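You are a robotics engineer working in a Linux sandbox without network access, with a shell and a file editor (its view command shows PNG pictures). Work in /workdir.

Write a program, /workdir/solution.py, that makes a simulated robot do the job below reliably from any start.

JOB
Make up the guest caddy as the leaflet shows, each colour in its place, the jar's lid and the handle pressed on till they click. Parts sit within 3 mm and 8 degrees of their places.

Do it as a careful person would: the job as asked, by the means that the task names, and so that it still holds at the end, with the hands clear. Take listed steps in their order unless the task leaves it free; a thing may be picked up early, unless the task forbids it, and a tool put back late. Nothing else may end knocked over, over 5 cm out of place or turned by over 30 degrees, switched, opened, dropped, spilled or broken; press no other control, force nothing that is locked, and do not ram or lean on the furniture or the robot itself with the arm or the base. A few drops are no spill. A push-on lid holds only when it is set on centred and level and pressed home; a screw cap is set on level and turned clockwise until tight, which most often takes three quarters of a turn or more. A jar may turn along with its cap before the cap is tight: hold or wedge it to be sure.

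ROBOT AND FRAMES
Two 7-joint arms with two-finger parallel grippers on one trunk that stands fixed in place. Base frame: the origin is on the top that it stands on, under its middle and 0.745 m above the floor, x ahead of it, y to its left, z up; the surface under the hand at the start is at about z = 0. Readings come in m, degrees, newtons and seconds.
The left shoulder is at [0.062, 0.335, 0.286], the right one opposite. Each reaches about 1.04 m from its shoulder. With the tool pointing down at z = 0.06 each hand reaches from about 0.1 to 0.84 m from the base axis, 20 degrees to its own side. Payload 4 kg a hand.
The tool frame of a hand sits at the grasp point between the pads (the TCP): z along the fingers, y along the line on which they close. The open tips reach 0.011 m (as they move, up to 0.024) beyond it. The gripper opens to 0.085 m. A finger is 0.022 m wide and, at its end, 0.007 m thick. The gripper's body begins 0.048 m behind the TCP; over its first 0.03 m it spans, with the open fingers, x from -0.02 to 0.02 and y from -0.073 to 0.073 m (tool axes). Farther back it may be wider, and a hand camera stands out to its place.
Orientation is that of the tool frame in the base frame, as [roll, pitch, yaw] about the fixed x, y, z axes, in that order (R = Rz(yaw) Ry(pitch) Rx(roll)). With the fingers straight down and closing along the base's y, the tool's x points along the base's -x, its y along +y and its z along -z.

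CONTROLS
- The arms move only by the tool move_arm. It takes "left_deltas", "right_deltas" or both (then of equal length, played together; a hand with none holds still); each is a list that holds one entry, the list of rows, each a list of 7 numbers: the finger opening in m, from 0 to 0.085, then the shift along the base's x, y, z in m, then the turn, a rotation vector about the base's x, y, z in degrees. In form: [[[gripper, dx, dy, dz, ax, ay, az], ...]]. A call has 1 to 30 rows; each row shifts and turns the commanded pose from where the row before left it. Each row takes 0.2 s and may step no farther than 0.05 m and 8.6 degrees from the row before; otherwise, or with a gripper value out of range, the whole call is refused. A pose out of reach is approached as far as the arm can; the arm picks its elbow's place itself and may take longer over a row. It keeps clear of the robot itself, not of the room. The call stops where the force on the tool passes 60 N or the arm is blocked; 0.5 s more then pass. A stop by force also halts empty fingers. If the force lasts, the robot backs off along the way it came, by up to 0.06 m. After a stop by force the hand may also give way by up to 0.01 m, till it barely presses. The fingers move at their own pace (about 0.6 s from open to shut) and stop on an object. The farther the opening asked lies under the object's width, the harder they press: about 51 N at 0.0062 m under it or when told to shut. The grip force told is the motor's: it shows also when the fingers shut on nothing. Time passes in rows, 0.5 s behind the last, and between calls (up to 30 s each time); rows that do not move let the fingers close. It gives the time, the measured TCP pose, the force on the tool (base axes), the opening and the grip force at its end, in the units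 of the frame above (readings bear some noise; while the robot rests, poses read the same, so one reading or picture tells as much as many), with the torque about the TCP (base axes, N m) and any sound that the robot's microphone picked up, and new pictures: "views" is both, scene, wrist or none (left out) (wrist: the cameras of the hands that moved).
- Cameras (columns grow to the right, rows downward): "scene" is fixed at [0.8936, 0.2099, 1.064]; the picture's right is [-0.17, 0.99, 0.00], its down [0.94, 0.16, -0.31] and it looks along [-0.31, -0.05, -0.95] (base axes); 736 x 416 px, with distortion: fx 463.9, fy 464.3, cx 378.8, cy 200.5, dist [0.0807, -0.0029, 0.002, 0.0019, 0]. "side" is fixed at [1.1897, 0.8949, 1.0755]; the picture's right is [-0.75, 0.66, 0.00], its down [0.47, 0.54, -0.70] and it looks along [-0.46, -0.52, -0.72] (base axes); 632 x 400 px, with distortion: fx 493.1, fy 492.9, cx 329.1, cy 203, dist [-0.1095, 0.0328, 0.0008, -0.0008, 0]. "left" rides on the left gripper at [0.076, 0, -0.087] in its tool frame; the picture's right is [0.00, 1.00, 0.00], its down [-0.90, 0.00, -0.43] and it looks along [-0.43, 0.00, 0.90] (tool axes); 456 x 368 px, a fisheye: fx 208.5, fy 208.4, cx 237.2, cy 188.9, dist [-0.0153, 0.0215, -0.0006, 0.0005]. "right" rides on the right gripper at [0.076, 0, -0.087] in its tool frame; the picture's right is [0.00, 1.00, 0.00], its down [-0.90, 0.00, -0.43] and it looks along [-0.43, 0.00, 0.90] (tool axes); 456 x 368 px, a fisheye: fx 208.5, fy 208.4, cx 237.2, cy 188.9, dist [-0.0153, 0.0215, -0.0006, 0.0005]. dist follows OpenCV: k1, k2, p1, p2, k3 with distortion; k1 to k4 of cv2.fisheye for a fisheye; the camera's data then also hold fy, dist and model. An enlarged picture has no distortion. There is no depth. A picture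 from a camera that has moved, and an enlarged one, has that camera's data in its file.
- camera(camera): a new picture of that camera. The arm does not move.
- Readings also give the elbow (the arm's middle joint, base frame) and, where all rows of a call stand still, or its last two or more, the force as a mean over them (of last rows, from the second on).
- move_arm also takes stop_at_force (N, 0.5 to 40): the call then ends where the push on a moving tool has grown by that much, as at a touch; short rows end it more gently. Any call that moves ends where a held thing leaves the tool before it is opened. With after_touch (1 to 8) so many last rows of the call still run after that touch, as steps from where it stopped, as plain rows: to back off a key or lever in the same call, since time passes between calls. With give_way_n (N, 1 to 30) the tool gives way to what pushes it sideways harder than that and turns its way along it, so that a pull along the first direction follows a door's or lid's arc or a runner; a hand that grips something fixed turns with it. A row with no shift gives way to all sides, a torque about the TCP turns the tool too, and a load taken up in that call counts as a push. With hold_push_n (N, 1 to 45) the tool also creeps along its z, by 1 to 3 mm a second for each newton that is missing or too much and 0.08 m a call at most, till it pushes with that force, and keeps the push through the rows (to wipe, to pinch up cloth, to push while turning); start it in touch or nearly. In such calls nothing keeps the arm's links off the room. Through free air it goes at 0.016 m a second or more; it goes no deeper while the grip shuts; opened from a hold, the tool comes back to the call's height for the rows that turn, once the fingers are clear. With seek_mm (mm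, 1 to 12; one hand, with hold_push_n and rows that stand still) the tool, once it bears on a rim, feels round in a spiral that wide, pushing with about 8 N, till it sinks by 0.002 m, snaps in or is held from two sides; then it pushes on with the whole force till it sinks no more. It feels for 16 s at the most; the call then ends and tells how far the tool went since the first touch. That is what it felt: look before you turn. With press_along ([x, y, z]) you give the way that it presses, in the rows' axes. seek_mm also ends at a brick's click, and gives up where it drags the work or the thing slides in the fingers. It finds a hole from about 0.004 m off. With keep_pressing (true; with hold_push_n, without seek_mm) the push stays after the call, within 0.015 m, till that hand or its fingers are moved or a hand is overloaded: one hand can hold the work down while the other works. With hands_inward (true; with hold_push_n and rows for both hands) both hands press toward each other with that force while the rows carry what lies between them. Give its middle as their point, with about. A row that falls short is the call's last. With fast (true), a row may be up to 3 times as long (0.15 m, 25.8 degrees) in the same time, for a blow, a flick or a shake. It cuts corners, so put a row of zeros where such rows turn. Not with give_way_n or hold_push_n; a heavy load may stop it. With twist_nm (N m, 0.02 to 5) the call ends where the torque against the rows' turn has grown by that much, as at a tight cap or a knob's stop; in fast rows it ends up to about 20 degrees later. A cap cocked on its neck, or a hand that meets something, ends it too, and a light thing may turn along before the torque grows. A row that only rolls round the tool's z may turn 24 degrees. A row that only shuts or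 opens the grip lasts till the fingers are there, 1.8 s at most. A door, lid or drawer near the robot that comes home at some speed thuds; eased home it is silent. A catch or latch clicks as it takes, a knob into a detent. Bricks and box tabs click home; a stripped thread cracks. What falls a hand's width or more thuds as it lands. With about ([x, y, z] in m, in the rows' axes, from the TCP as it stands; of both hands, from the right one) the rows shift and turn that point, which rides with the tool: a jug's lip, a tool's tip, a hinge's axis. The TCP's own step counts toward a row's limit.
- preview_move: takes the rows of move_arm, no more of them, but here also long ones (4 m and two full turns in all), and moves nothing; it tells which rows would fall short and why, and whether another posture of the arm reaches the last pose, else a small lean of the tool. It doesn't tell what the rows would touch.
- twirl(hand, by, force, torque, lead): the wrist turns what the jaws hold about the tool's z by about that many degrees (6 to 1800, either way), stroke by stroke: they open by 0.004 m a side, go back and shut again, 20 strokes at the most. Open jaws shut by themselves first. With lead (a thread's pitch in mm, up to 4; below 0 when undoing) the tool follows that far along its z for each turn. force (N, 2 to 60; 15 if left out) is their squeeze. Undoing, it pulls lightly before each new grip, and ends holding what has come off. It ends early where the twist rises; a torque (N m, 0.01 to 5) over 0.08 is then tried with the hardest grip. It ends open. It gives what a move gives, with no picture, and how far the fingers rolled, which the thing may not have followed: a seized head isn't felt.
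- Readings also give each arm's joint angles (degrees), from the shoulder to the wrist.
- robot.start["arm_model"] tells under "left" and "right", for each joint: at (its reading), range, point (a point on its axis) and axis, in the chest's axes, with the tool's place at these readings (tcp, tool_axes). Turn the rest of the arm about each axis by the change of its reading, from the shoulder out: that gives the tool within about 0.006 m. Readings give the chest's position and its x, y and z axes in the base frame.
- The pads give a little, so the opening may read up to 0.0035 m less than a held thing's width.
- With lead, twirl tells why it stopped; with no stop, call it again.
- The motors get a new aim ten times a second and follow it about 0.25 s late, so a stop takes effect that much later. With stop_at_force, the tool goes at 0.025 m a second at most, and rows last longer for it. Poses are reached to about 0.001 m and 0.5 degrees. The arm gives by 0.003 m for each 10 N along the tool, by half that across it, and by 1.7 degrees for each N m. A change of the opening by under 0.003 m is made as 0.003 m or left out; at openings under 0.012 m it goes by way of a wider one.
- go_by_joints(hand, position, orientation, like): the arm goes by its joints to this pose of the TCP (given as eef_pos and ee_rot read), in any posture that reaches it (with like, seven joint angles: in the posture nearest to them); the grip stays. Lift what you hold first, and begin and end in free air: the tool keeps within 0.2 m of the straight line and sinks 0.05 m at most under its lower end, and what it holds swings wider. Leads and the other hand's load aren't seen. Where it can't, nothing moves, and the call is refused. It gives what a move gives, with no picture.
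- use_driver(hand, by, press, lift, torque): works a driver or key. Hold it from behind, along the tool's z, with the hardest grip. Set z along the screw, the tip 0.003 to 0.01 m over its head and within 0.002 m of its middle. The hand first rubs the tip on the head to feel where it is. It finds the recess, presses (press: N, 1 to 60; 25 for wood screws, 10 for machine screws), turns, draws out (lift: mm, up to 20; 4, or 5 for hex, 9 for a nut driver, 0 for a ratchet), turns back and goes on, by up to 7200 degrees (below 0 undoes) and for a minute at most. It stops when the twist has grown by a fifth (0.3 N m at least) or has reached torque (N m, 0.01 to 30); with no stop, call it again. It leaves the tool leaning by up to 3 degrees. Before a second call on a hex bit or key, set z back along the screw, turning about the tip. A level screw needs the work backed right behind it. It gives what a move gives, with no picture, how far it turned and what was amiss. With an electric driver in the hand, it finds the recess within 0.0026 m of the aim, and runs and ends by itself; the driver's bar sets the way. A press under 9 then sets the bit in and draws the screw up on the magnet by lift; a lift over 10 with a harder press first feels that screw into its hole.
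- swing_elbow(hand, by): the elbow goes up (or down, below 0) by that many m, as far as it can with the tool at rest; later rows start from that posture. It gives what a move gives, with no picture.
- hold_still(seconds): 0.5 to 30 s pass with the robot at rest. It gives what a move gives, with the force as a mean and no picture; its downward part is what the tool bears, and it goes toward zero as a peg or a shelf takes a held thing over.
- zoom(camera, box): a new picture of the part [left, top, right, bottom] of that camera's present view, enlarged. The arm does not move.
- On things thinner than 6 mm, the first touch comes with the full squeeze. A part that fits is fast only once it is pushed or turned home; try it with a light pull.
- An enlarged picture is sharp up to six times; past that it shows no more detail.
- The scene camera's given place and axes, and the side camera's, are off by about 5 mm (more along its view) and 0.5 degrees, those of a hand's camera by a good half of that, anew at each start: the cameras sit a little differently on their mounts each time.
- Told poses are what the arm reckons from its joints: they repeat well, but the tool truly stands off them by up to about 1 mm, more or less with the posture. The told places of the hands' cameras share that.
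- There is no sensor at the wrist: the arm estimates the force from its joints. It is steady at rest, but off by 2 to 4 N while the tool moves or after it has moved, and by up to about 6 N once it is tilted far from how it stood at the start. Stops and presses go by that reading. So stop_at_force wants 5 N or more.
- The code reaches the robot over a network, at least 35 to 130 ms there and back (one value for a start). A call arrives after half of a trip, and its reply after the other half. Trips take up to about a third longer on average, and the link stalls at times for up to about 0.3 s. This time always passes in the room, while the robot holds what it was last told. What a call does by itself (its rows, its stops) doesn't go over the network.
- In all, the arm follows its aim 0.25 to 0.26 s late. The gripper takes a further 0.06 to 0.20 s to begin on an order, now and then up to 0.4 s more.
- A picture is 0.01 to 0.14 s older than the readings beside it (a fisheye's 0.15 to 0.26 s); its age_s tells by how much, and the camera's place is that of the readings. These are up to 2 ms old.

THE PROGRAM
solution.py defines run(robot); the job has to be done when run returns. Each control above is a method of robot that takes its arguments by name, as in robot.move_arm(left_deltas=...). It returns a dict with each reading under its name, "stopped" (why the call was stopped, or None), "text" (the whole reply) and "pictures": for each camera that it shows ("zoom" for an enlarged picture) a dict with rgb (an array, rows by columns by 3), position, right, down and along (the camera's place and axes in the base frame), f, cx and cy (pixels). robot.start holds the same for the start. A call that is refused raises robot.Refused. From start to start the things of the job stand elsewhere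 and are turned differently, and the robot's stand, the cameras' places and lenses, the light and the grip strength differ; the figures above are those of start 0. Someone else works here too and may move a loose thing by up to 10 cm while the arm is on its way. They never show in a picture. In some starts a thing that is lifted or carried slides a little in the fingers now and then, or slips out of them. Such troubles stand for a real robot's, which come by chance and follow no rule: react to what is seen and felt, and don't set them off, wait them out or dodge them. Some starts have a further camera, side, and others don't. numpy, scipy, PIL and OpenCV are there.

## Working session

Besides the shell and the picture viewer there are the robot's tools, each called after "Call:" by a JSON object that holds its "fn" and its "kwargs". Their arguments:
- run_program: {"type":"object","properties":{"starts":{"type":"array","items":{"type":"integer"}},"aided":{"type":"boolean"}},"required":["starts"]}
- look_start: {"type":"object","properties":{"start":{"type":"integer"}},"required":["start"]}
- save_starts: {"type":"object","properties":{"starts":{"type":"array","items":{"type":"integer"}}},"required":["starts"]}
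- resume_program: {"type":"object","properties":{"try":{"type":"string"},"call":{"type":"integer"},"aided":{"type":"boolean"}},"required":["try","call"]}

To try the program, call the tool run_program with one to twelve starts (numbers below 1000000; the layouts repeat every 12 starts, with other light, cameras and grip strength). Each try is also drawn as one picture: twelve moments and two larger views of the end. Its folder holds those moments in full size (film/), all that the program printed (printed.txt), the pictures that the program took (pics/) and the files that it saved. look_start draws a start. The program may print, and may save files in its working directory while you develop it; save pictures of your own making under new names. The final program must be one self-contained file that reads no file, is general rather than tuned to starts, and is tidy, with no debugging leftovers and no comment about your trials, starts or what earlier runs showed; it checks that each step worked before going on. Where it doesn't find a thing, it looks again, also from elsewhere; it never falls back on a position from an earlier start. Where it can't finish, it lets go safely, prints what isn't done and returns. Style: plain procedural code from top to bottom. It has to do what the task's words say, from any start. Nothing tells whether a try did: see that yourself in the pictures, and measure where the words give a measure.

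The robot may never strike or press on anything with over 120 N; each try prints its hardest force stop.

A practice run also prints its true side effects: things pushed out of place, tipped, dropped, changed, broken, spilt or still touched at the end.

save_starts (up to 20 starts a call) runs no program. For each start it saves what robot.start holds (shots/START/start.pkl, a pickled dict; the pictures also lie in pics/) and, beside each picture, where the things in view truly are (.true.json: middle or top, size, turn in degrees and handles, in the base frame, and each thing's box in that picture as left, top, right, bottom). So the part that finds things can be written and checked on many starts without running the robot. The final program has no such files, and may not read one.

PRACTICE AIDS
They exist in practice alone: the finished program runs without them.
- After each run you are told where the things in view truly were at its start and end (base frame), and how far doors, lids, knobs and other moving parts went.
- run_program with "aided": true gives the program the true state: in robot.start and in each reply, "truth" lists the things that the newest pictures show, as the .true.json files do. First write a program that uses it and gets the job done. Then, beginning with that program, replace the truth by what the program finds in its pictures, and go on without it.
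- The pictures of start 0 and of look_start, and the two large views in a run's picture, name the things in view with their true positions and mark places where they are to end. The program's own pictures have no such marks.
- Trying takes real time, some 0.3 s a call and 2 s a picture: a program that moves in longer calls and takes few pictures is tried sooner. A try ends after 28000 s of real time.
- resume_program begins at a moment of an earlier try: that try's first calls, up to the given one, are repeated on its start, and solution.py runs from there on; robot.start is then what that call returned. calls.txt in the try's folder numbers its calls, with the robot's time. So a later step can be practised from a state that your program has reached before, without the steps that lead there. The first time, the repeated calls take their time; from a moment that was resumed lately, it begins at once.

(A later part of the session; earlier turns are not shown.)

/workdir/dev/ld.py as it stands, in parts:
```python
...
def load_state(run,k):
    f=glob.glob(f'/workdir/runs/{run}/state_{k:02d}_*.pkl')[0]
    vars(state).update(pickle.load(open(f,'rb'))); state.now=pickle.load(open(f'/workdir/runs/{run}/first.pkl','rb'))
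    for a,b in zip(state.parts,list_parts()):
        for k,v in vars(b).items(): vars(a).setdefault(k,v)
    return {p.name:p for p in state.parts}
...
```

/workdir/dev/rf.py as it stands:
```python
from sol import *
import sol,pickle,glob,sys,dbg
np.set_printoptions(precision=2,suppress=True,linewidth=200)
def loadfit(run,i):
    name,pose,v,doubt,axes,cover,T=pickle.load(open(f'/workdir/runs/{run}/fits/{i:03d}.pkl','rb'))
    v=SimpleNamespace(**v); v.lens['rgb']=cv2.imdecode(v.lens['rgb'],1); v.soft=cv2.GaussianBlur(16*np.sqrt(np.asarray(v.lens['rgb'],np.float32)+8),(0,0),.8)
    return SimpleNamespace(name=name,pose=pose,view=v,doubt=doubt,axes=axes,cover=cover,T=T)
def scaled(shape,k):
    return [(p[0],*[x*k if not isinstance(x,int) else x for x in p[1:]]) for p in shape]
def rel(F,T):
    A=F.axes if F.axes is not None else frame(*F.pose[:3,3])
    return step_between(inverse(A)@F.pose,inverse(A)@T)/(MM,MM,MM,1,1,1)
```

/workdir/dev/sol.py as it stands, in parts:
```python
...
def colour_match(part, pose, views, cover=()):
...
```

```bash
cd /workdir; N=16 python3 dev/sm.py 028; ls runs/028_start31 | grep -v state_; tail -40 runs/028_start31/log.txt | cut -c1-190
```

```text
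028_start29 placed 19 max [0.8 0.9 4.2] snaps [0, 11] END real 1649 
  <> [26] trued right [-1.96 1.16 0.97] [0.11 0.02 0.01] 0.391 [np.float64(0.93), np.float64(0.92), np.float64(0.87), np.float64(0.92)]
  <> [48] trued left [0.86 -0.62 -0.4 ] [0.04 0.2 -0.07] 0.3918 [np.float64(0.88), np.float64(0.86), np.float64(0.9), np.float64(0.87)]
  <right short di> [182] find_again right short divider 1.0 [0.42 33.41 5.44 -0.06 0.05 89.96]
  <toothbrush blo> [247] fit 33 grip brush block 0.7 [-0.13 0.02 -0.16 -0.04 -0.05 0.16]
  <jar's lid> [618] felt proud 1.1393
  <white carton> [686] over teal toothbrush True
  <white carton> [687] over red toothbrush True
  <white carton> [688] over soap True
  <white carton> [689] over orange carton True
  <white carton> [690] over white carton True
  <handle> [719] put handle short 4.093 slide 0.0 off [0.79 0.3 4.09 -0.26 -0.12 0.19] [-0.6, 0.7, 0.1]
  <handle> [732] felt proud 0.032
  <handle> [735] PLACE handle True [0.45 0.05 4.15] in tray [0.28 0.35 12.15]
028_start30 placed 19 max [1.4 1.1 1.8] snaps [0, 25] END real 1742 
  <> [26] trued right [-1.01 3.57 0.39] [-0.14 -0.04 -0.05] 0.7132 [np.float64(0.92), np.float64(0.92), np.float64(0.9), np.float64(0.9)]
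  <> [47] trued left [-1.75 -4.25 1.95] [0.26 -0.17 -0.08] 0.8507 [np.float64(0.89), np.float64(0.82), np.float64(0.89), np.float64(0.88)]
  <right short di> [180] find_again right short divider 0.9077 [-0.56 33.15 5.31 0.01 0. 89.91]
  <green bottle> [367] fit 55 measure_in_hand bottle 0.64 [0.01 -1.21 16.71 -0.87 3.22 0.03]
  <red toothbrush> [508] plan red toothbrush place left 0.0092 0.0222 15.0681
  <jar's lid> [615] find_again jar's lid 0.9758 [88.77 350.24 0.36 0.12 0.12 0. ]
  <jar's lid> [615] plan jar's lid rest left 0.055 0.068 15.3102
  <jar's lid> [672] felt proud 1.5893
  <white carton> [742] over teal toothbrush True
  <white carton> [743] over red toothbrush True
  <white carton> [744] over soap True
  <white carton> [745] over orange carton True
  <white carton> [746] over white carton True
  <handle> [761] fit 124 measure_in_hand handle 0.89 [0.1 -0.26 2.72 -0.74 -0.7 0.21]
  <handle> [786] felt proud -0.4275
028_start31 placed 4 max [1.1 0.9 0.9] snaps [] END real 615 Stopped: there is no way to take the right bottle block
Not done: right bottle block, toothbrush block, soap dish, green bottle, yellow bottle, blue bottle, pink bottle, teal toothbrush, red toothbrus
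  <> [25] trued right [-2.23 0. -5.38] [0.02 0.23 -0.06] 1.077 [np.float64(0.97), np.float64(0.97), np.float64(0.94), np.float64(0.97)]
  <> [46] trued left [-0.47 -1.78 4.48] [0.1 0.07 -0.06] 0.8962 [np.float64(0.95), np.float64(0.87), np.float64(0.89), np.float64(0.92)]
  <left short div> [135] fit 14 look_after short divider 0.95 [-1.29 -0.57 2.35 0.91 -0.07 0.08]
  <right short di> [164] fit 19 look_after short divider 0.96 [-0.69 -0.67 3.38 1.04 0.23 -0.07]
  <right short di> [164] fit 21 look_after short divider 0.94 [-0.96 -0.03 2.42 0.75 0.53 0.09]
  <right bottle b> [213] ! move_arm ['stopped in row 12 (left hand): the held thing left the tool']
  <right bottle b> [214] LOST right bottle block [109.7 -198.79 48.01 -0.02 -0.14 -0.04]
  <right bottle b> [234] dump round 1 right bottle block
  <right bottle b> [234] mould 0.8932
  <right bottle b> [234] find_again right bottle block 0.9289 [103.94 -147.35 34.48 -121.65 4.31 -120.26]
028_start32 placed 19 max [1.6 0.8 3.6] snaps [0, 21] END real 1593 
  <> [25] trued right [2.58 2.27 -2.39] [0.03 -0.04 0.15] 0.5151 [np.float64(0.94), np.float64(0.94), np.float64(0.94), np.float64(0.96)]
  <> [44] trued left [2.77 0.18 -0.21] [0.01 0.04 0.23] 0.5533 [np.float64(0.97), np.float64(0.9), np.float64(0.92), np.float64(0.92)]
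  <jar's lid> [595] felt proud 1.9644
  <white carton> [661] over teal toothbrush True
  <white carton> [662] over red toothbrush True
  <white carton> [663] over soap True
  <white carton> [664] over orange carton True
  <white carton> [665] over white carton True
  <handle> [692] put handle short 4.3186 slide 0.0 off [0.54 -0.48 4.32 0.37 -0.03 0.19] [-1.9, 0.0, 1.0]
  <handle> [706] felt proud -0.0399
  <handle> [709] fit 110 look_after handle 0.86 [0.24 0.3 -3.52 0.58 -0.38 -0.02]
  <handle> [709] PLACE handle True [-0.05 0.18 3.64] in tray [-0.05 0.18 11.64]
028_start33 placed 19 max [1.8 2.  2.2] snaps [0, 24] END real 1623 
  <> [24] trued right [2.15 -0.08 3.05] [-0.08 0.13 0.28] 0.6109 [np.float64(0.96), np.float64(0.95), np.float64(0.93), np.float64(0.96)]
  <> [44] trued left [-0.57 0.49 6.01] [0.15 -0.03 -0.32] 1.2018 [np.float64(0.95), np.float64(0.85), np.float64(0.86), np.float64(0.9)]
  <left short div> [149] fit 14 look_after short divider 0.92 [0.09 2.51 0.75 4.55 -0.28 -0.02]
  <right short di> [179] fit 19 look_after short divider 0.92 [-0.37 1.95 0.07 4.22 -0.28 -0.08]
  <right short di> [179] PLACE right short divider True [0.02 2.05 -0.6 ] in tray [0.02 35.05 5.4 ]
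  <green bottle> [319] fit 45 measure_host bottle block 0.81 [-3.51 1.67 -0.25 -0.02 0.04 0.23]
  <teal toothbrus> [502] PLACE teal toothbrush True [0.11 -0.84 2.19] in tray [-33.95 -16.43 7.99]
  <soap> [564] fit 89 grip soap 0.18 [6.07 0.17 0.25 0.01 0.01 -0.28]
  <soap> [564] fit 90 grip soap 0.41 [6. 23.51 0.26 0.04 0.01 -0.41]
  <soap> [568] find_again soap 0.981 [88.85 -222.98 2.05 0.26 0.31 3. ]
  <jar's lid> [636] felt proud 1.3979
  <white carton> [700] over teal toothbrush True
  <white carton> [701] over red toothbrush True
  <white carton> [702] fit 113 look_over soap 0.9 [1.48 -0.47 0.29 0.17 -2.72 0.85]
  <white carton> [702] over soap True
  <white carton> [703] over orange carton True
028_start34 placed 19 max [1.  1.2 2.5] snaps [0, 24] END real 1612 
  <> [25] trued right [0.3 0.97 -0.1 ] [0.09 -0.08 0.23] 0.4588 [np.float64(0.97), np.float64(0.97), np.float64(0.95), np.float64(0.95)]
  <> [44] trued left [0.57 1.09 8.79] [0.03 -0.2 0.09] 1.7575 [np.float64(0.95), np.float64(0.9), np.float64(0.92), np.float64(0.91)]
  <left short div> [137] put left short divider short 22.8345 slide 0.0 off [-0.27 -0.05 22.83 0.26 -0.18 0.07] [0.4, -0.1, 0.0]
  <left short div> [154] fit 17 look_after short divider 0.95 [-0.05 -0.53 3.22 1.03 -0.11 0.02]
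  <jar> [496] fit 75 measure_in_hand jar 0.66 [-0.79 0.37 -0.08 -0.38 1.68 0.01]
  <jar's lid> [595] fit 91 look_after lid 0.48 [3.17 -0.82 5.29 0.12 -1.09 0. ]
  <jar's lid> [603] felt proud 1.8147
  <white carton> [666] over teal toothbrush True
  <white carton> [667] over red toothbrush True
  <white carton> [668] over soap True
  <white carton> [669] over orange carton True
  <white carton> [670] over white carton True
  <handle> [697] put handle short 3.0622 slide 0.0 off [0.53 -1.06 3.06 0.5 -0.06 -0.01] [-0.5, -1.6, 1.9]
  <handle> [713] felt proud -0.159
  <handle> [716] PLACE handle True [0.15 -0.05 2.53] in tray [0.15 -0.04 10.53]
calls.txt
film
film.png
first.pkl
fits
log.txt
pics
printed.txt
round_1.pkl
solution.py
[135]    fit 13 look_after short divider 0.94 [-0.44  0.16  0.23  0.18 -0.03  0.11]
[135]    fit 14 look_after short divider 0.95 [-1.29 -0.57  2.35  0.91 -0.07  0.08]
[135] PLACE left short divider True [-1.12 -0.55  0.94] in tray [ -1.12 -33.55   6.94]
[135] STEP right short divider t 252.9 real 385
[135] plan right short divider place left 0.006 0.019 15.1002
[142]    fit 15 grip short divider 1.0 [ 0.84 -0.13  0.16 -0.01 -0.35 -0.08]
[145] grip 6.1 29.8
[150]    fit 16 measure_in_hand short divider 0.95 [-0.3   0.75  0.19  0.14  0.37 -0.15]
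[151]    fit 17 measure_host tray 0.93 [ 0.3  -0.12 -0.33  0.    0.03 -0.04]
[157] put right short divider short -0.4392 slide 0.0 off [ 0.04  0.34 -0.44 -0.02 -0.34  0.01] [-1.7, -0.6, 2.2]
[164]    fit 18 look_after short divider 0.96 [-0.18  0.54  0.17  0.12  0.07 -0.13]
[164]    fit 19 look_after short divider 0.96 [-0.69 -0.67  3.38  1.04  0.23 -0.07]
[164]    fit 20 look_after short divider 0.96 [-0.19  0.62  0.5   0.09  0.06 -0.12]
[164]    fit 21 look_after short divider 0.94 [-0.96 -0.03  2.42  0.75  0.53  0.09]
[164] PLACE right short divider True [ 0.08  0.86 -0.37] in tray [ 0.08 33.86  5.62]
[164] STEP left bottle block t 295.7 real 451
[164] plan left bottle block place left 0.058 0.071 14.7747
[171]    fit 22 grip bottle block 0.98 [-0.26  0.7   0.21 -0.13 -0.07  0.06]
[179] grip 57.8 24.7
[183]    fit 23 measure_in_hand bottle block 0.95 [ 0.17  0.22 -0.34  0.08 -0.17 -0.13]
[184]    fit 24 measure_host tray 0.93 [-1.09  0.37  0.07  0.   -0.01 -0.08]
[190] put left bottle block short -0.4472 slide 13.5949 off [ 0.22 -0.46 13.15  0.12 -0.23  0.06] [2.6, -0.5, 1.4]
[194]    fit 25 look_after bottle block 0.92 [ 0.43 -0.1   0.51 -0.18  0.19 -0.18]
[194] PLACE left bottle block True [ 0.81 -0.48  0.06] in tray [-32.69 -78.98   6.07]
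[194] STEP right bottle block t 340.2 real 513
[194] plan right bottle block rest left 0.058 0.064 12.0866
[202]    fit 26 grip bottle block 0.94 [ 0.32  0.37  0.4   0.08  0.15 -0.24]
[210] grip 57.8 24.2
[213]   ! move_arm ['stopped in row 12 (left hand): the held thing left the tool']
[214] LOST right bottle block [ 109.7  -198.79   48.01   -0.02   -0.14   -0.04]
[218]     search right bottle block 0.4499 0.3737 [ 132.75 -146.36   -0.35    0.11   -0.52    4.35]
[219]     search right bottle block 0.7463 0.5357 [ 103.91 -147.47   40.92   66.87   72.64   72.92]
[220]     search right bottle block 0.6699 0.4451 [ 104.46 -160.26   40.69   66.75   71.91   72.86]
[221]     search right bottle block 0.8611 0.6128 [ 104.1  -146.69   30.12   -3.63   90.01    3.88]
[222]     search right bottle block 0.4543 0.3626 [ 101.94 -114.51   32.31   -3.13   90.62    2.92]
[223]     search right bottle block 0.419 0.4172 [ 106.68 -173.47   29.81   -3.05   89.15    3.48]
[234] dump round 1 right bottle block
[234]    mould 0.8932
[234] find_again right bottle block 0.9289 [ 103.94 -147.35   34.48 -121.65    4.31 -120.26]
[236] END real 615
```

View /workdir/runs/028_start31/film.png

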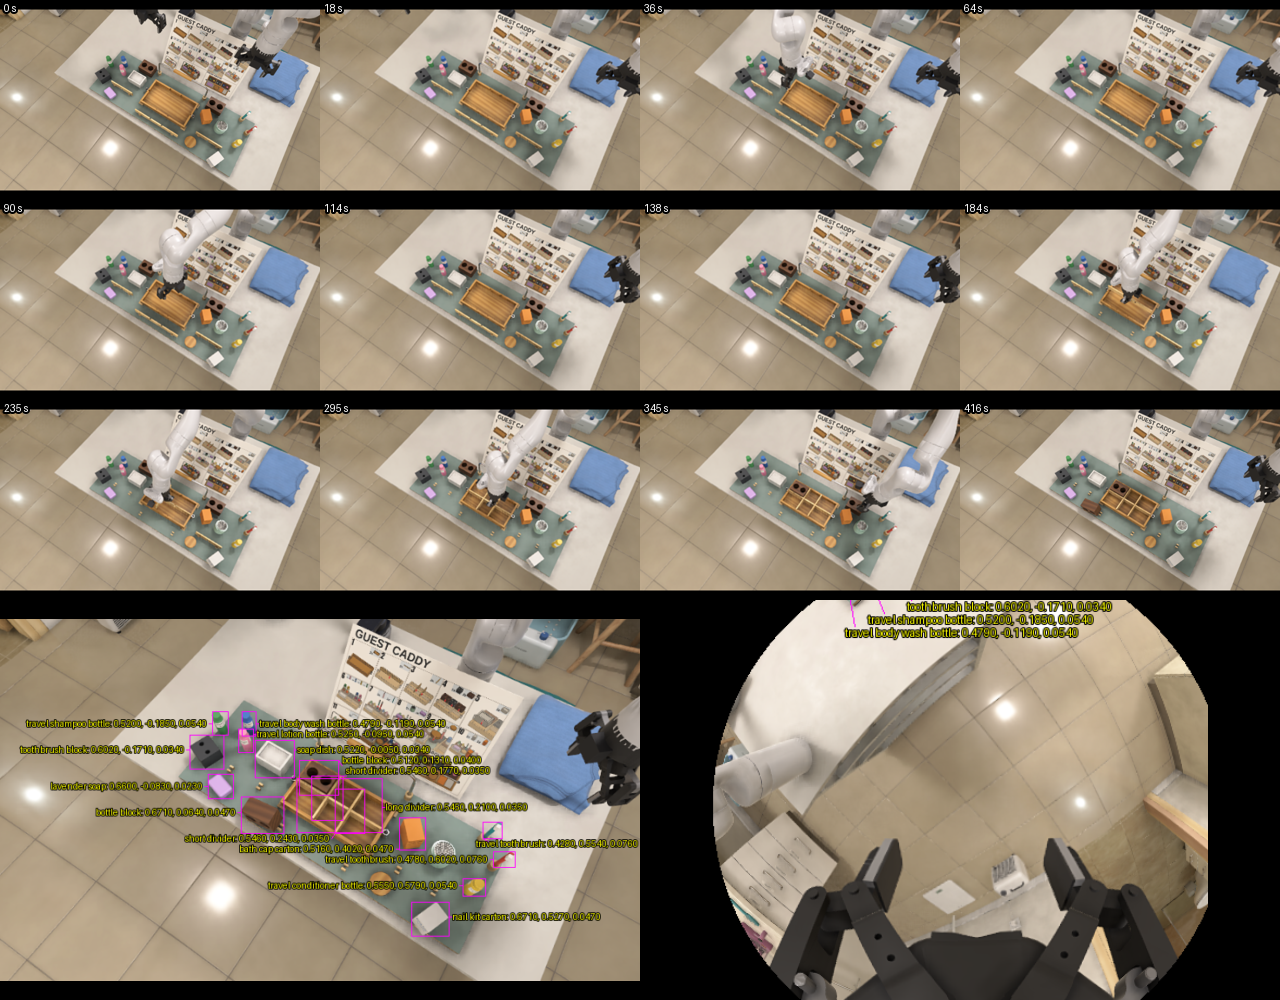

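```bash
cd /workdir && for s in 33 32; do echo == $s; grep -E "PLACE|measure_host|measure_in_hand|put " runs/028_start$s/log.txt | sed -n '13,62p' | sed 's/  */ /g' | cut -c1-135 | grep -v "dish"; done
```

```text
== 33
[198] fit 23 measure_in_hand bottle block 0.95 [-0.03 -0.66 -0.46 0.23 -0.15 -0.01]
[199] fit 24 measure_host tray 0.94 [ 0.14 -0.57 0.09 0.04 0. -0.01]
[205] put left bottle block short -0.0319 slide 13.628 off [ 0.15 0.01 13.6 0.22 0.11 0.02] [0.0, -0.1, -1.0]
[209] PLACE left bottle block True [-1.55 0.19 -0.09] in tray [-35.05 -78.31 5.91]
[226] fit 27 measure_in_hand bottle block 0.92 [ 0.18 0.06 -0.2 0.21 -0.26 0.01]
[227] fit 28 measure_host tray 0.9 [-0.61 0.85 -0.15 -0.02 -0. 0.05]
[233] put right bottle block short -0.7993 slide 13.4956 off [-0.23 0.32 12.7 0.13 -0.35 0.05] [1.2, 0.0, -0.8]
[237] PLACE right bottle block True [ 1.08 1.07 -0.03] in tray [-32.42 79.57 5.97]
[257] fit 32 measure_in_hand brush block 0.96 [ 0.67 -0.54 0.36 -0.21 -0.31 0.01]
[258] fit 33 measure_host tray 0.89 [ 0.27 -0.79 -0.06 0.01 0. -0.09]
[264] put toothbrush block short 0.1083 slide 13.2503 off [-0.28 0.12 13.36 -0.19 0.05 -0.16] [0.9, 1.1, -0.4]
[268] PLACE toothbrush block True [ 0.08 -0.22 1.27] in tray [-33.42 -0.22 7.27]
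[289] fit 40 measure_host tray 0.85 [0.35 0.29 0.03 0.02 0.01 0.04]
[318] fit 43 measure_in_hand bottle 0.89 [-0.48 -0.5 0.13 0.24 0.12 -0. ]
[319] fit 44 measure_host bottle block 0.81 [-1.91 1.81 -0.4 -0.01 0.05 0.17]
[319] fit 45 measure_host bottle block 0.81 [-3.51 1.67 -0.25 -0.02 0.04 0.23]
[325] put green bottle short -0.0437 slide 8.801 off [-0.11 -0.26 8.76 -0.21 0.24 -0.42] [-0.8, 2.1, 0.9]
[329] PLACE green bottle True [-0.2 -0.67 0.07] in tray [-37.08 -98.07 5.87]
[353] fit 48 measure_in_hand bottle 0.93 [ 0.15 0.29 0.36 0.61 0.17 -0. ]
[354] fit 49 measure_host bottle block 1.0 [ 1.54 -1.19 0.33 0.01 0. -0.08]
[354] fit 50 measure_host bottle block 1.0 [-1.92 0.52 0.16 -0. -0.01 0.15]
[360] put yellow bottle short 0.4358 slide 8.1607 off [-0.06 -0.01 8.6 -0.14 -0.1 -0.23] [1.4, 0.2, -0.2]
[364] PLACE yellow bottle True [0.03 0.08 0.37] in tray [-35.44 -57.41 6.45]
[386] fit 55 measure_in_hand bottle 0.84 [-1.43 -0.66 1.14 -0.06 0.5 0.09]
[386] fit 56 measure_in_hand bottle 0.79 [-0.79 -0.53 0.06 0.12 -0.73 -0.04]
[388] put blue bottle short 0.7363 slide 0.0 off [ 0.62 -0.29 0.74 0.25 -0.02 0.14] [-1.6, -0.1, 4.6]
[409] fit 60 measure_in_hand bottle 0.96 [ 0.12 0.67 0.42 0.47 -0.02 -0. ]
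[410] fit 61 measure_host bottle block 0.98 [ 0.55 -0.37 -0.07 -0. 0. 0.08]
[410] fit 62 measure_host bottle block 0.98 [ 0.89 1.2 -0.09 -0.01 -0. 0.36]
[416] put blue bottle short 0.1679 slide 8.3507 off [ 0.09 -0.22 8.52 -0.23 0.26 0.22] [0.1, -0.6, -1.2]
[420] PLACE blue bottle True [ 0.08 -0.25 0.04] in tray [-32.34 58.87 5.99]
[442] fit 65 measure_in_hand bottle 0.86 [-0.4 -0.54 -0.5 -0.52 -0.3 0. ]
[442] fit 66 measure_in_hand bottle 0.85 [-0.33 -0.54 -0.6 -0.52 -0.36 0. ]
[444] put pink bottle short 0.6172 slide 0.0 off [ 0.34 0.52 0.62 -0.06 0.26 0.02] [-0.3, 1.1, 2.4]
[468] fit 69 measure_in_hand bottle 0.88 [-0.3 0.19 -0.3 0.55 0.16 -0. ]
[469] fit 70 measure_host bottle block 0.9 [ 0.02 -0.43 -0.03 -0.04 0. 0.22]
[469] fit 71 measure_host bottle block 0.9 [0.85 0.22 0.85 0. 0.01 0.1 ]
[471] put pink bottle short 0.7225 slide 9.376 off [ 0.54 -0.04 10.1 0.04 0.04 0.03] [-0.3, 0.8, -1.1]
[475] PLACE pink bottle True [ 0.95 -0.39 0.34] in tray [-31.73 98.88 7.19]
[491] fit 74 measure_in_hand brush 0.89 [0.07 0.81 0.31 0.26 0.42 0.21]
[492] fit 75 measure_host brush block 0.97 [-0.19 -0.22 0.01 0.01 -0.01 0.04]
[492] fit 76 measure_host brush block 0.98 [-0.55 -0.59 -0.2 0. -0.01 0.02]
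[498] put teal toothbrush short 2.2894 slide 0.0 off [ 0.24 -0.62 2.29 -0.1 0.04 -0. ] [0.4, 1.0, 1.3]
[502] PLACE teal toothbrush True [ 0.11 -0.84 2.19] in tray [-33.95 -16.43 7.99]
[518] fit 79 measure_in_hand brush 0.87 [0.37 0.58 0.36 0.39 0.58 0.17]
[518] fit 80 measure_in_hand brush 0.85 [-0.18 0.56 1.2 0.39 1.38 0.15]
[519] fit 81 measure_host brush block 0.98 [-1.21 -0.11 -0.04 -0.01 -0.02 -0.49]
== 32
[181] fit 24 measure_in_hand bottle block 0.94 [-0.45 0.66 0.25 0. -0.11 0.02]
[182] fit 25 measure_host tray 0.95 [-0.14 0.06 0.02 0.03 0. -0.02]
[188] put left bottle block short -0.8254 slide 13.3878 off [ 0.23 -0.43 12.56 0.36 -0.14 0.04] [-2.0, -1.8, 1.0]
[192] PLACE left bottle block True [-0.13 -0.69 -0.26] in tray [-33.63 -79.19 5.74]
[210] fit 28 measure_in_hand bottle block 0.93 [-0.01 -1.02 -0.14 -0.05 -0.24 -0.02]
[211] fit 29 measure_host tray 0.94 [-0.18 0.15 -0.1 -0.01 0. 0.07]
[217] put right bottle block short -0.5269 slide 13.6015 off [ 0.25 0.19 13.07 0.17 0.01 0.1 ] [-1.9, -0.8, 0.7]
[221] PLACE right bottle block True [0.5 0.62 0.11] in tray [-33. 79.12 6.11]
[238] fit 33 measure_in_hand brush block 0.96 [ 0.14 0.81 0.57 0.02 -0.21 0.07]
[239] fit 34 measure_host tray 0.92 [ 0.12 -0.25 -0.06 -0. -0. -0.08]
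[245] put toothbrush block short -0.4206 slide 13.9311 off [-0.41 0.67 13.51 -0.04 0.14 -0.11] [-1.4, -1.8, 0.3]
[249] PLACE toothbrush block True [-0.03 0.48 0.16] in tray [-33.53 0.48 6.16]
[267] fit 39 measure_host tray 0.92 [-0.13 -0. 0.24 0.03 0. 0.04]
[297] fit 42 measure_in_hand bottle 0.88 [-0.35 0.25 0.17 0.52 0.17 -0. ]
[297] fit 43 measure_in_hand bottle 0.88 [-0.4 0.25 0.23 0.51 0.19 -0. ]
[298] fit 44 measure_host bottle block 0.95 [ 1.44 -0.72 0.5 0.01 0. -0.01]
[298] fit 45 measure_host bottle block 0.94 [ 1.43 -1.26 0.46 -0.01 -0. -0.02]
[304] put green bottle short -1.3186 slide 9.0819 off [ 0.4 -0.17 7.76 -0. -0.05 0.25] [-1.9, -0.4, -0.5]
[308] PLACE green bottle True [ 0.86 -0.08 -1.39] in tray [ -31.19 -100.42 5.08]
[333] fit 48 measure_in_hand bottle 0.94 [ 0.16 -0.8 0.58 -1.01 -0.01 0. ]
[334] fit 49 measure_host bottle block 0.98 [-1.08 0.62 -0.04 -0. -0. 0.63]
[334] fit 50 measure_host bottle block 0.98 [ 0.34 -0.66 0.2 0. 0. 0.64]
[340] put yellow bottle short -0.5861 slide 8.7759 off [ 0.61 -0.18 8.19 0.02 0.09 -0.09] [-0.9, -0.5, 1.1]
[344] PLACE yellow bottle True [ 0.03 0.11 -0.58] in tray [-33.3 -58.51 5.81]
[366] fit 53 measure_in_hand bottle 0.95 [-0.14 0.77 0. 0.56 0.14 -0. ]
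[367] fit 54 measure_host bottle block 0.99 [ 0.42 0.03 0.1 0.01 -0.01 -0.04]
[367] fit 55 measure_host bottle block 0.99 [ 0.85 0.9 0.02 -0. -0.01 0.19]
[373] put blue bottle short -0.0443 slide 8.7268 off [ 0.34 0.2 8.68 -0.09 -0.12 0.04] [-1.1, -0.3, -0.3]
[377] PLACE blue bottle True [ 0.56 -0.3 -0.19] in tray [-32.02 58.55 5.83]
[400] fit 58 measure_in_hand bottle 0.87 [-0.18 0.61 -0.3 0.03 0.08 -0. ]
[400] fit 59 measure_in_hand bottle 0.88 [-0.15 0.61 -0.35 0.04 0.06 -0. ]
[402] put pink bottle short 0.8514 slide 0.0 off [ 0.68 0.21 0.85 -0.12 0.13 0.13] [-1.3, -2.0, 2.6]
[428] fit 62 measure_in_hand bottle 0.95 [-0.39 0.77 -0.14 0.75 0.07 -0. ]
[429] fit 63 measure_host bottle block 0.96 [ 0.05 -0.29 0.29 -0.08 0.01 0.22]
[429] fit 64 measure_host bottle block 0.96 [ 0.89 0.59 0.33 -0.08 0.01 0.37]
[435] put pink bottle short -0.4756 slide 8.403 off [-0.28 0.33 7.93 -0.18 -0.23 0.06] [0.3, 0.4, 0.1]
[439] PLACE pink bottle True [ 0.09 -0.27 -0.69] in tray [-32.66 99.37 5.61]
[458] fit 67 measure_in_hand brush 0.92 [-0.01 -0.03 0.26 -0.02 0.41 0.04]
[459] fit 68 measure_host brush block 0.98 [-0.06 0.23 0.17 0.01 -0.02 0.27]
[459] fit 69 measure_host brush block 0.98 [ 0.05 0.78 0.05 0. -0.02 0.44]
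[465] put teal toothbrush short -0.3405 slide 0.0 off [ 0.51 0.16 -0.34 -0.03 -0.13 -0.09] [-1.2, 1.2, 3.5]
[469] PLACE teal toothbrush True [ 0.71 0.13 -0.18] in tray [-32.61 -14.13 5.76]
[489] fit 72 measure_in_hand brush 0.9 [-0.07 0.55 0.13 0.27 0.47 0.05]
[490] fit 73 measure_host brush block 0.98 [-0.83 -0.23 -0.21 -0. -0.02 -0.51]
[490] fit 74 measure_host brush block 0.97 [-0.81 0.56 -0.24 0. -0.02 -0.12]
[496] put red toothbrush short -0.1718 slide 0.0 off [-0.24 -0.37 -0.17 -0.24 -0.01 -0.19] [-3.1, 0.2, 5.9]
[500] PLACE red toothbrush True [-0.24 -0.67 -0.13] in tray [-34.52 14.84 5.58]
```

```bash
cd /workdir && grep -E "^\[(16[5-9]|17[0-9]|18[0-2])\]" runs/028_start29/log.txt | cut -c1-170; grep -E "^\[(49[0-9]|50[0-9]|51[0-2]|60[0-9]|61[0-5])\]" runs/028_start30/log.txt | cut -c1-170; cat dev/w_drop.py; grep -E "carton" runs/028_start32/log.txt | cut -c1-120
```

```text
[165]    fit 18 measure_host tray 0.91 [-1.12  0.21 -0.33  0.   -0.   -0.12]
[171] put right short divider short 0.0891 slide 0.0 off [ 0.46  0.23  0.09  0.15 -0.04 -0.08] [0.6, 0.9, 3.6]
[178]    fit 19 look_after short divider 0.97 [ 0.02  0.35 -0.06  0.06 -0.03  0.08]
[178]    fit 20 look_after short divider 0.96 [ 0.02  0.55 -0.34  0.15 -0.05  0.08]
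[178]    fit 21 look_after short divider 0.96 [ 0.02  0.52  0.49  0.01 -0.03  0.07]
[178]    fit 22 look_after short divider 0.96 [ 0.02  0.56  0.58  0.15 -0.02  0.09]
[182]    fit 23 look_round short divider 1.0 [ 0.42  0.41 -0.56 -0.07 -0.   -0.04]
[182] find_again right short divider 1.0 [ 0.42 33.41  5.44 -0.06  0.05 89.96]
[182] PLACE right short divider True [ 0.59 -0.01 -0.56] in tray [ 0.42 33.41  5.44]
[182] STEP left bottle block t 335.2 real 485
[182] plan left bottle block place left 0.058 0.071 15.3033
[490]    fit 78 measure_host brush block 0.99 [ 0.18  1.65 -0.05  0.   -0.03 -0.1 ]
[490]    fit 79 measure_host brush block 0.97 [ 0.4   1.09  0.05  0.   -0.03  0.14]
[496] put teal toothbrush short -0.3455 slide 0.0 off [-0.04  0.02 -0.35  0.12  0.13  0.19] [-1.0, 1.6, 4.5]
[500]    fit 80 look_after brush 0.95 [-0.03  0.65  0.03 -0.2  -0.01 -0.1 ]
[500] PLACE teal toothbrush True [ 0.09  0.78 -0.31] in tray [-33.41 -13.26   5.9 ]
[500] STEP red toothbrush t 822.3 real 1167
[500] plan red toothbrush place left 0.0092 0.0222 15.0669
[508]    fit 81 grip brush 0.88 [-0.71  1.61 -0.01 -0.17  0.09 -5.35]
[508] plan red toothbrush place left 0.0092 0.0222 15.0681
[602]    fit 97 grip lid 0.76 [-0.64  0.97  0.14 -0.06  0.08  0.  ]
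[602]    fit 98 grip lid 0.76 [-0.65  0.96  0.16 -0.23  0.33 -0.  ]
[609]   ! move_arm ['stopped in row 11 (left hand): touch']
[615]     search jar's lid 1.1219 0.9508 [ 88.77 350.24   0.36   0.12   0.12   0.  ]
[615] find_again jar's lid 0.9758 [ 88.77 350.24   0.36   0.12   0.12   0.  ]
[615] plan jar's lid rest left 0.055 0.068 15.3102
DROPS = {}
_put = put
def put(plan):
    part = plan.part
    d = DROPS.pop(part.name, None)
    if not d: return _put(plan)
    hand = part.hand
    poses = [state.tray @ frame(d[0] * MM, d[1] * MM, d[2] * MM, d[3]) @ turned(1, s * d[4]) for s in (1, -1)]
    tools = [pose @ t @ inverse(part.in_hand) for pose in poses for t in symmetries('bottle' if part.kind == 'brush' else part.kind)]
    tool = min(tools, key=lambda t: abs(wrist_turn(hand, t) + 180) + 1000 * (not reaches(hand, t)) + 1000 * stretch(hand, t))
    travel(hand, tool); note('DROP', part.name)
    if part.hand and feels(hand, part): set_opening(hand, part.width + .03); pause(hand)
    still_held(part)
[71]     search orange carton 0.8533 1.0 [-108.75  292.7    -0.3     0.1     0.16   -0.32]
[71] found orange carton 1.025 [-108.75  292.7    -0.3 ]
[72]     search white carton 1.0299 0.9568 [ 14.48 219.4   -0.38   0.43   0.02  90.89]
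[72] found white carton 0.9818 [ 14.48 219.4   -0.38]
[598] STEP orange carton t 986.3 real 1373
[598] plan orange carton place left 0.055 0.068 15.7177
[606]    fit 91 grip carton 1.0 [ 0.73 -0.43  0.24 -0.23 -0.02  0.31]
[618]    fit 92 measure_in_hand carton 1.0 [-0.25 -1.26  0.85 -1.   -0.1  -0.11]
[625] put orange carton short -0.2944 slide 0.0 off [ 0.15  0.72 -0.29 -0.06 -0.24 -0.11] [-1.6, 1.0, 4.1]
[629]    fit 94 look_after carton 0.94 [ 0.09  0.17  0.39 -0.06  0.15  0.08]
[629] PLACE orange carton True [0.54 0.82 0.1 ] in tray [34.04 58.62  6.09]
[629] STEP white carton t 1033.6 real 1429
[629] plan white carton place left 0.055 0.068 15.1668
[637]    fit 95 grip carton 1.0 [ 0.54 -0.43  0.48 -0.25 -0.11  0.01]
[645]    fit 96 measure_in_hand carton 0.97 [ 0.38 -0.58  0.12  0.22  0.05 -0.12]
[652] put white carton short -0.477 slide 0.0 off [ 0.14  0.25 -0.48 -0.35 -0.13  0.16] [-1.4, 1.1, 6.2]
[656]    fit 98 look_after carton 0.99 [-0.16 -0.16  0.77  0.04  0.08  0.01]
[656] PLACE white carton True [ 0.13 -0.34  0.29] in tray [33.63 98.86  6.29]
[664]    fit 102 look_over carton 0.98 [ 0.19  0.38  0.66  0.16  0.01 -0.02]
[664] over orange carton True
[665]    fit 103 look_over carton 1.0 [-0.06  0.75  1.04  0.06  0.08 -0.  ]
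[665] over white carton True
```

```bash
cd /workdir/dev && cat > t12.py <<'E'
from rf import *
ims=[]
for a in sys.argv[1:]:
    r,i=a.split(':'); F=loadfit(r,int(i)); im=np.asarray(F.view.lens['rgb'])[:,:,::-1]; ims.append(cv2.resize(im,(420,int(420*im.shape[0]/im.shape[1]))))
h=max(i.shape[0] for i in ims); ims=[np.pad(i,((0,h-i.shape[0]),(0,0),(0,0))) for i in ims]
while len(ims)%3: ims.append(0*ims[0])
cv2.imwrite('a.png',np.vstack([np.hstack(ims[k:k+3]) for k in range(0,len(ims),3)]))
E
python3 t12.py 028_start32:91 028_start32:92 028_start32:95 028_start32:96 028_start29:20 028_start30:97; python3 - <<'E'
from rf import *
from ld import load_state
P=load_state('028_start29',3)
F=loadfit('028_start29',20); print(colour_match(P['right short divider'],F.T,[F.view],F.cover))
E
```

```text
0.11498488834468687
```

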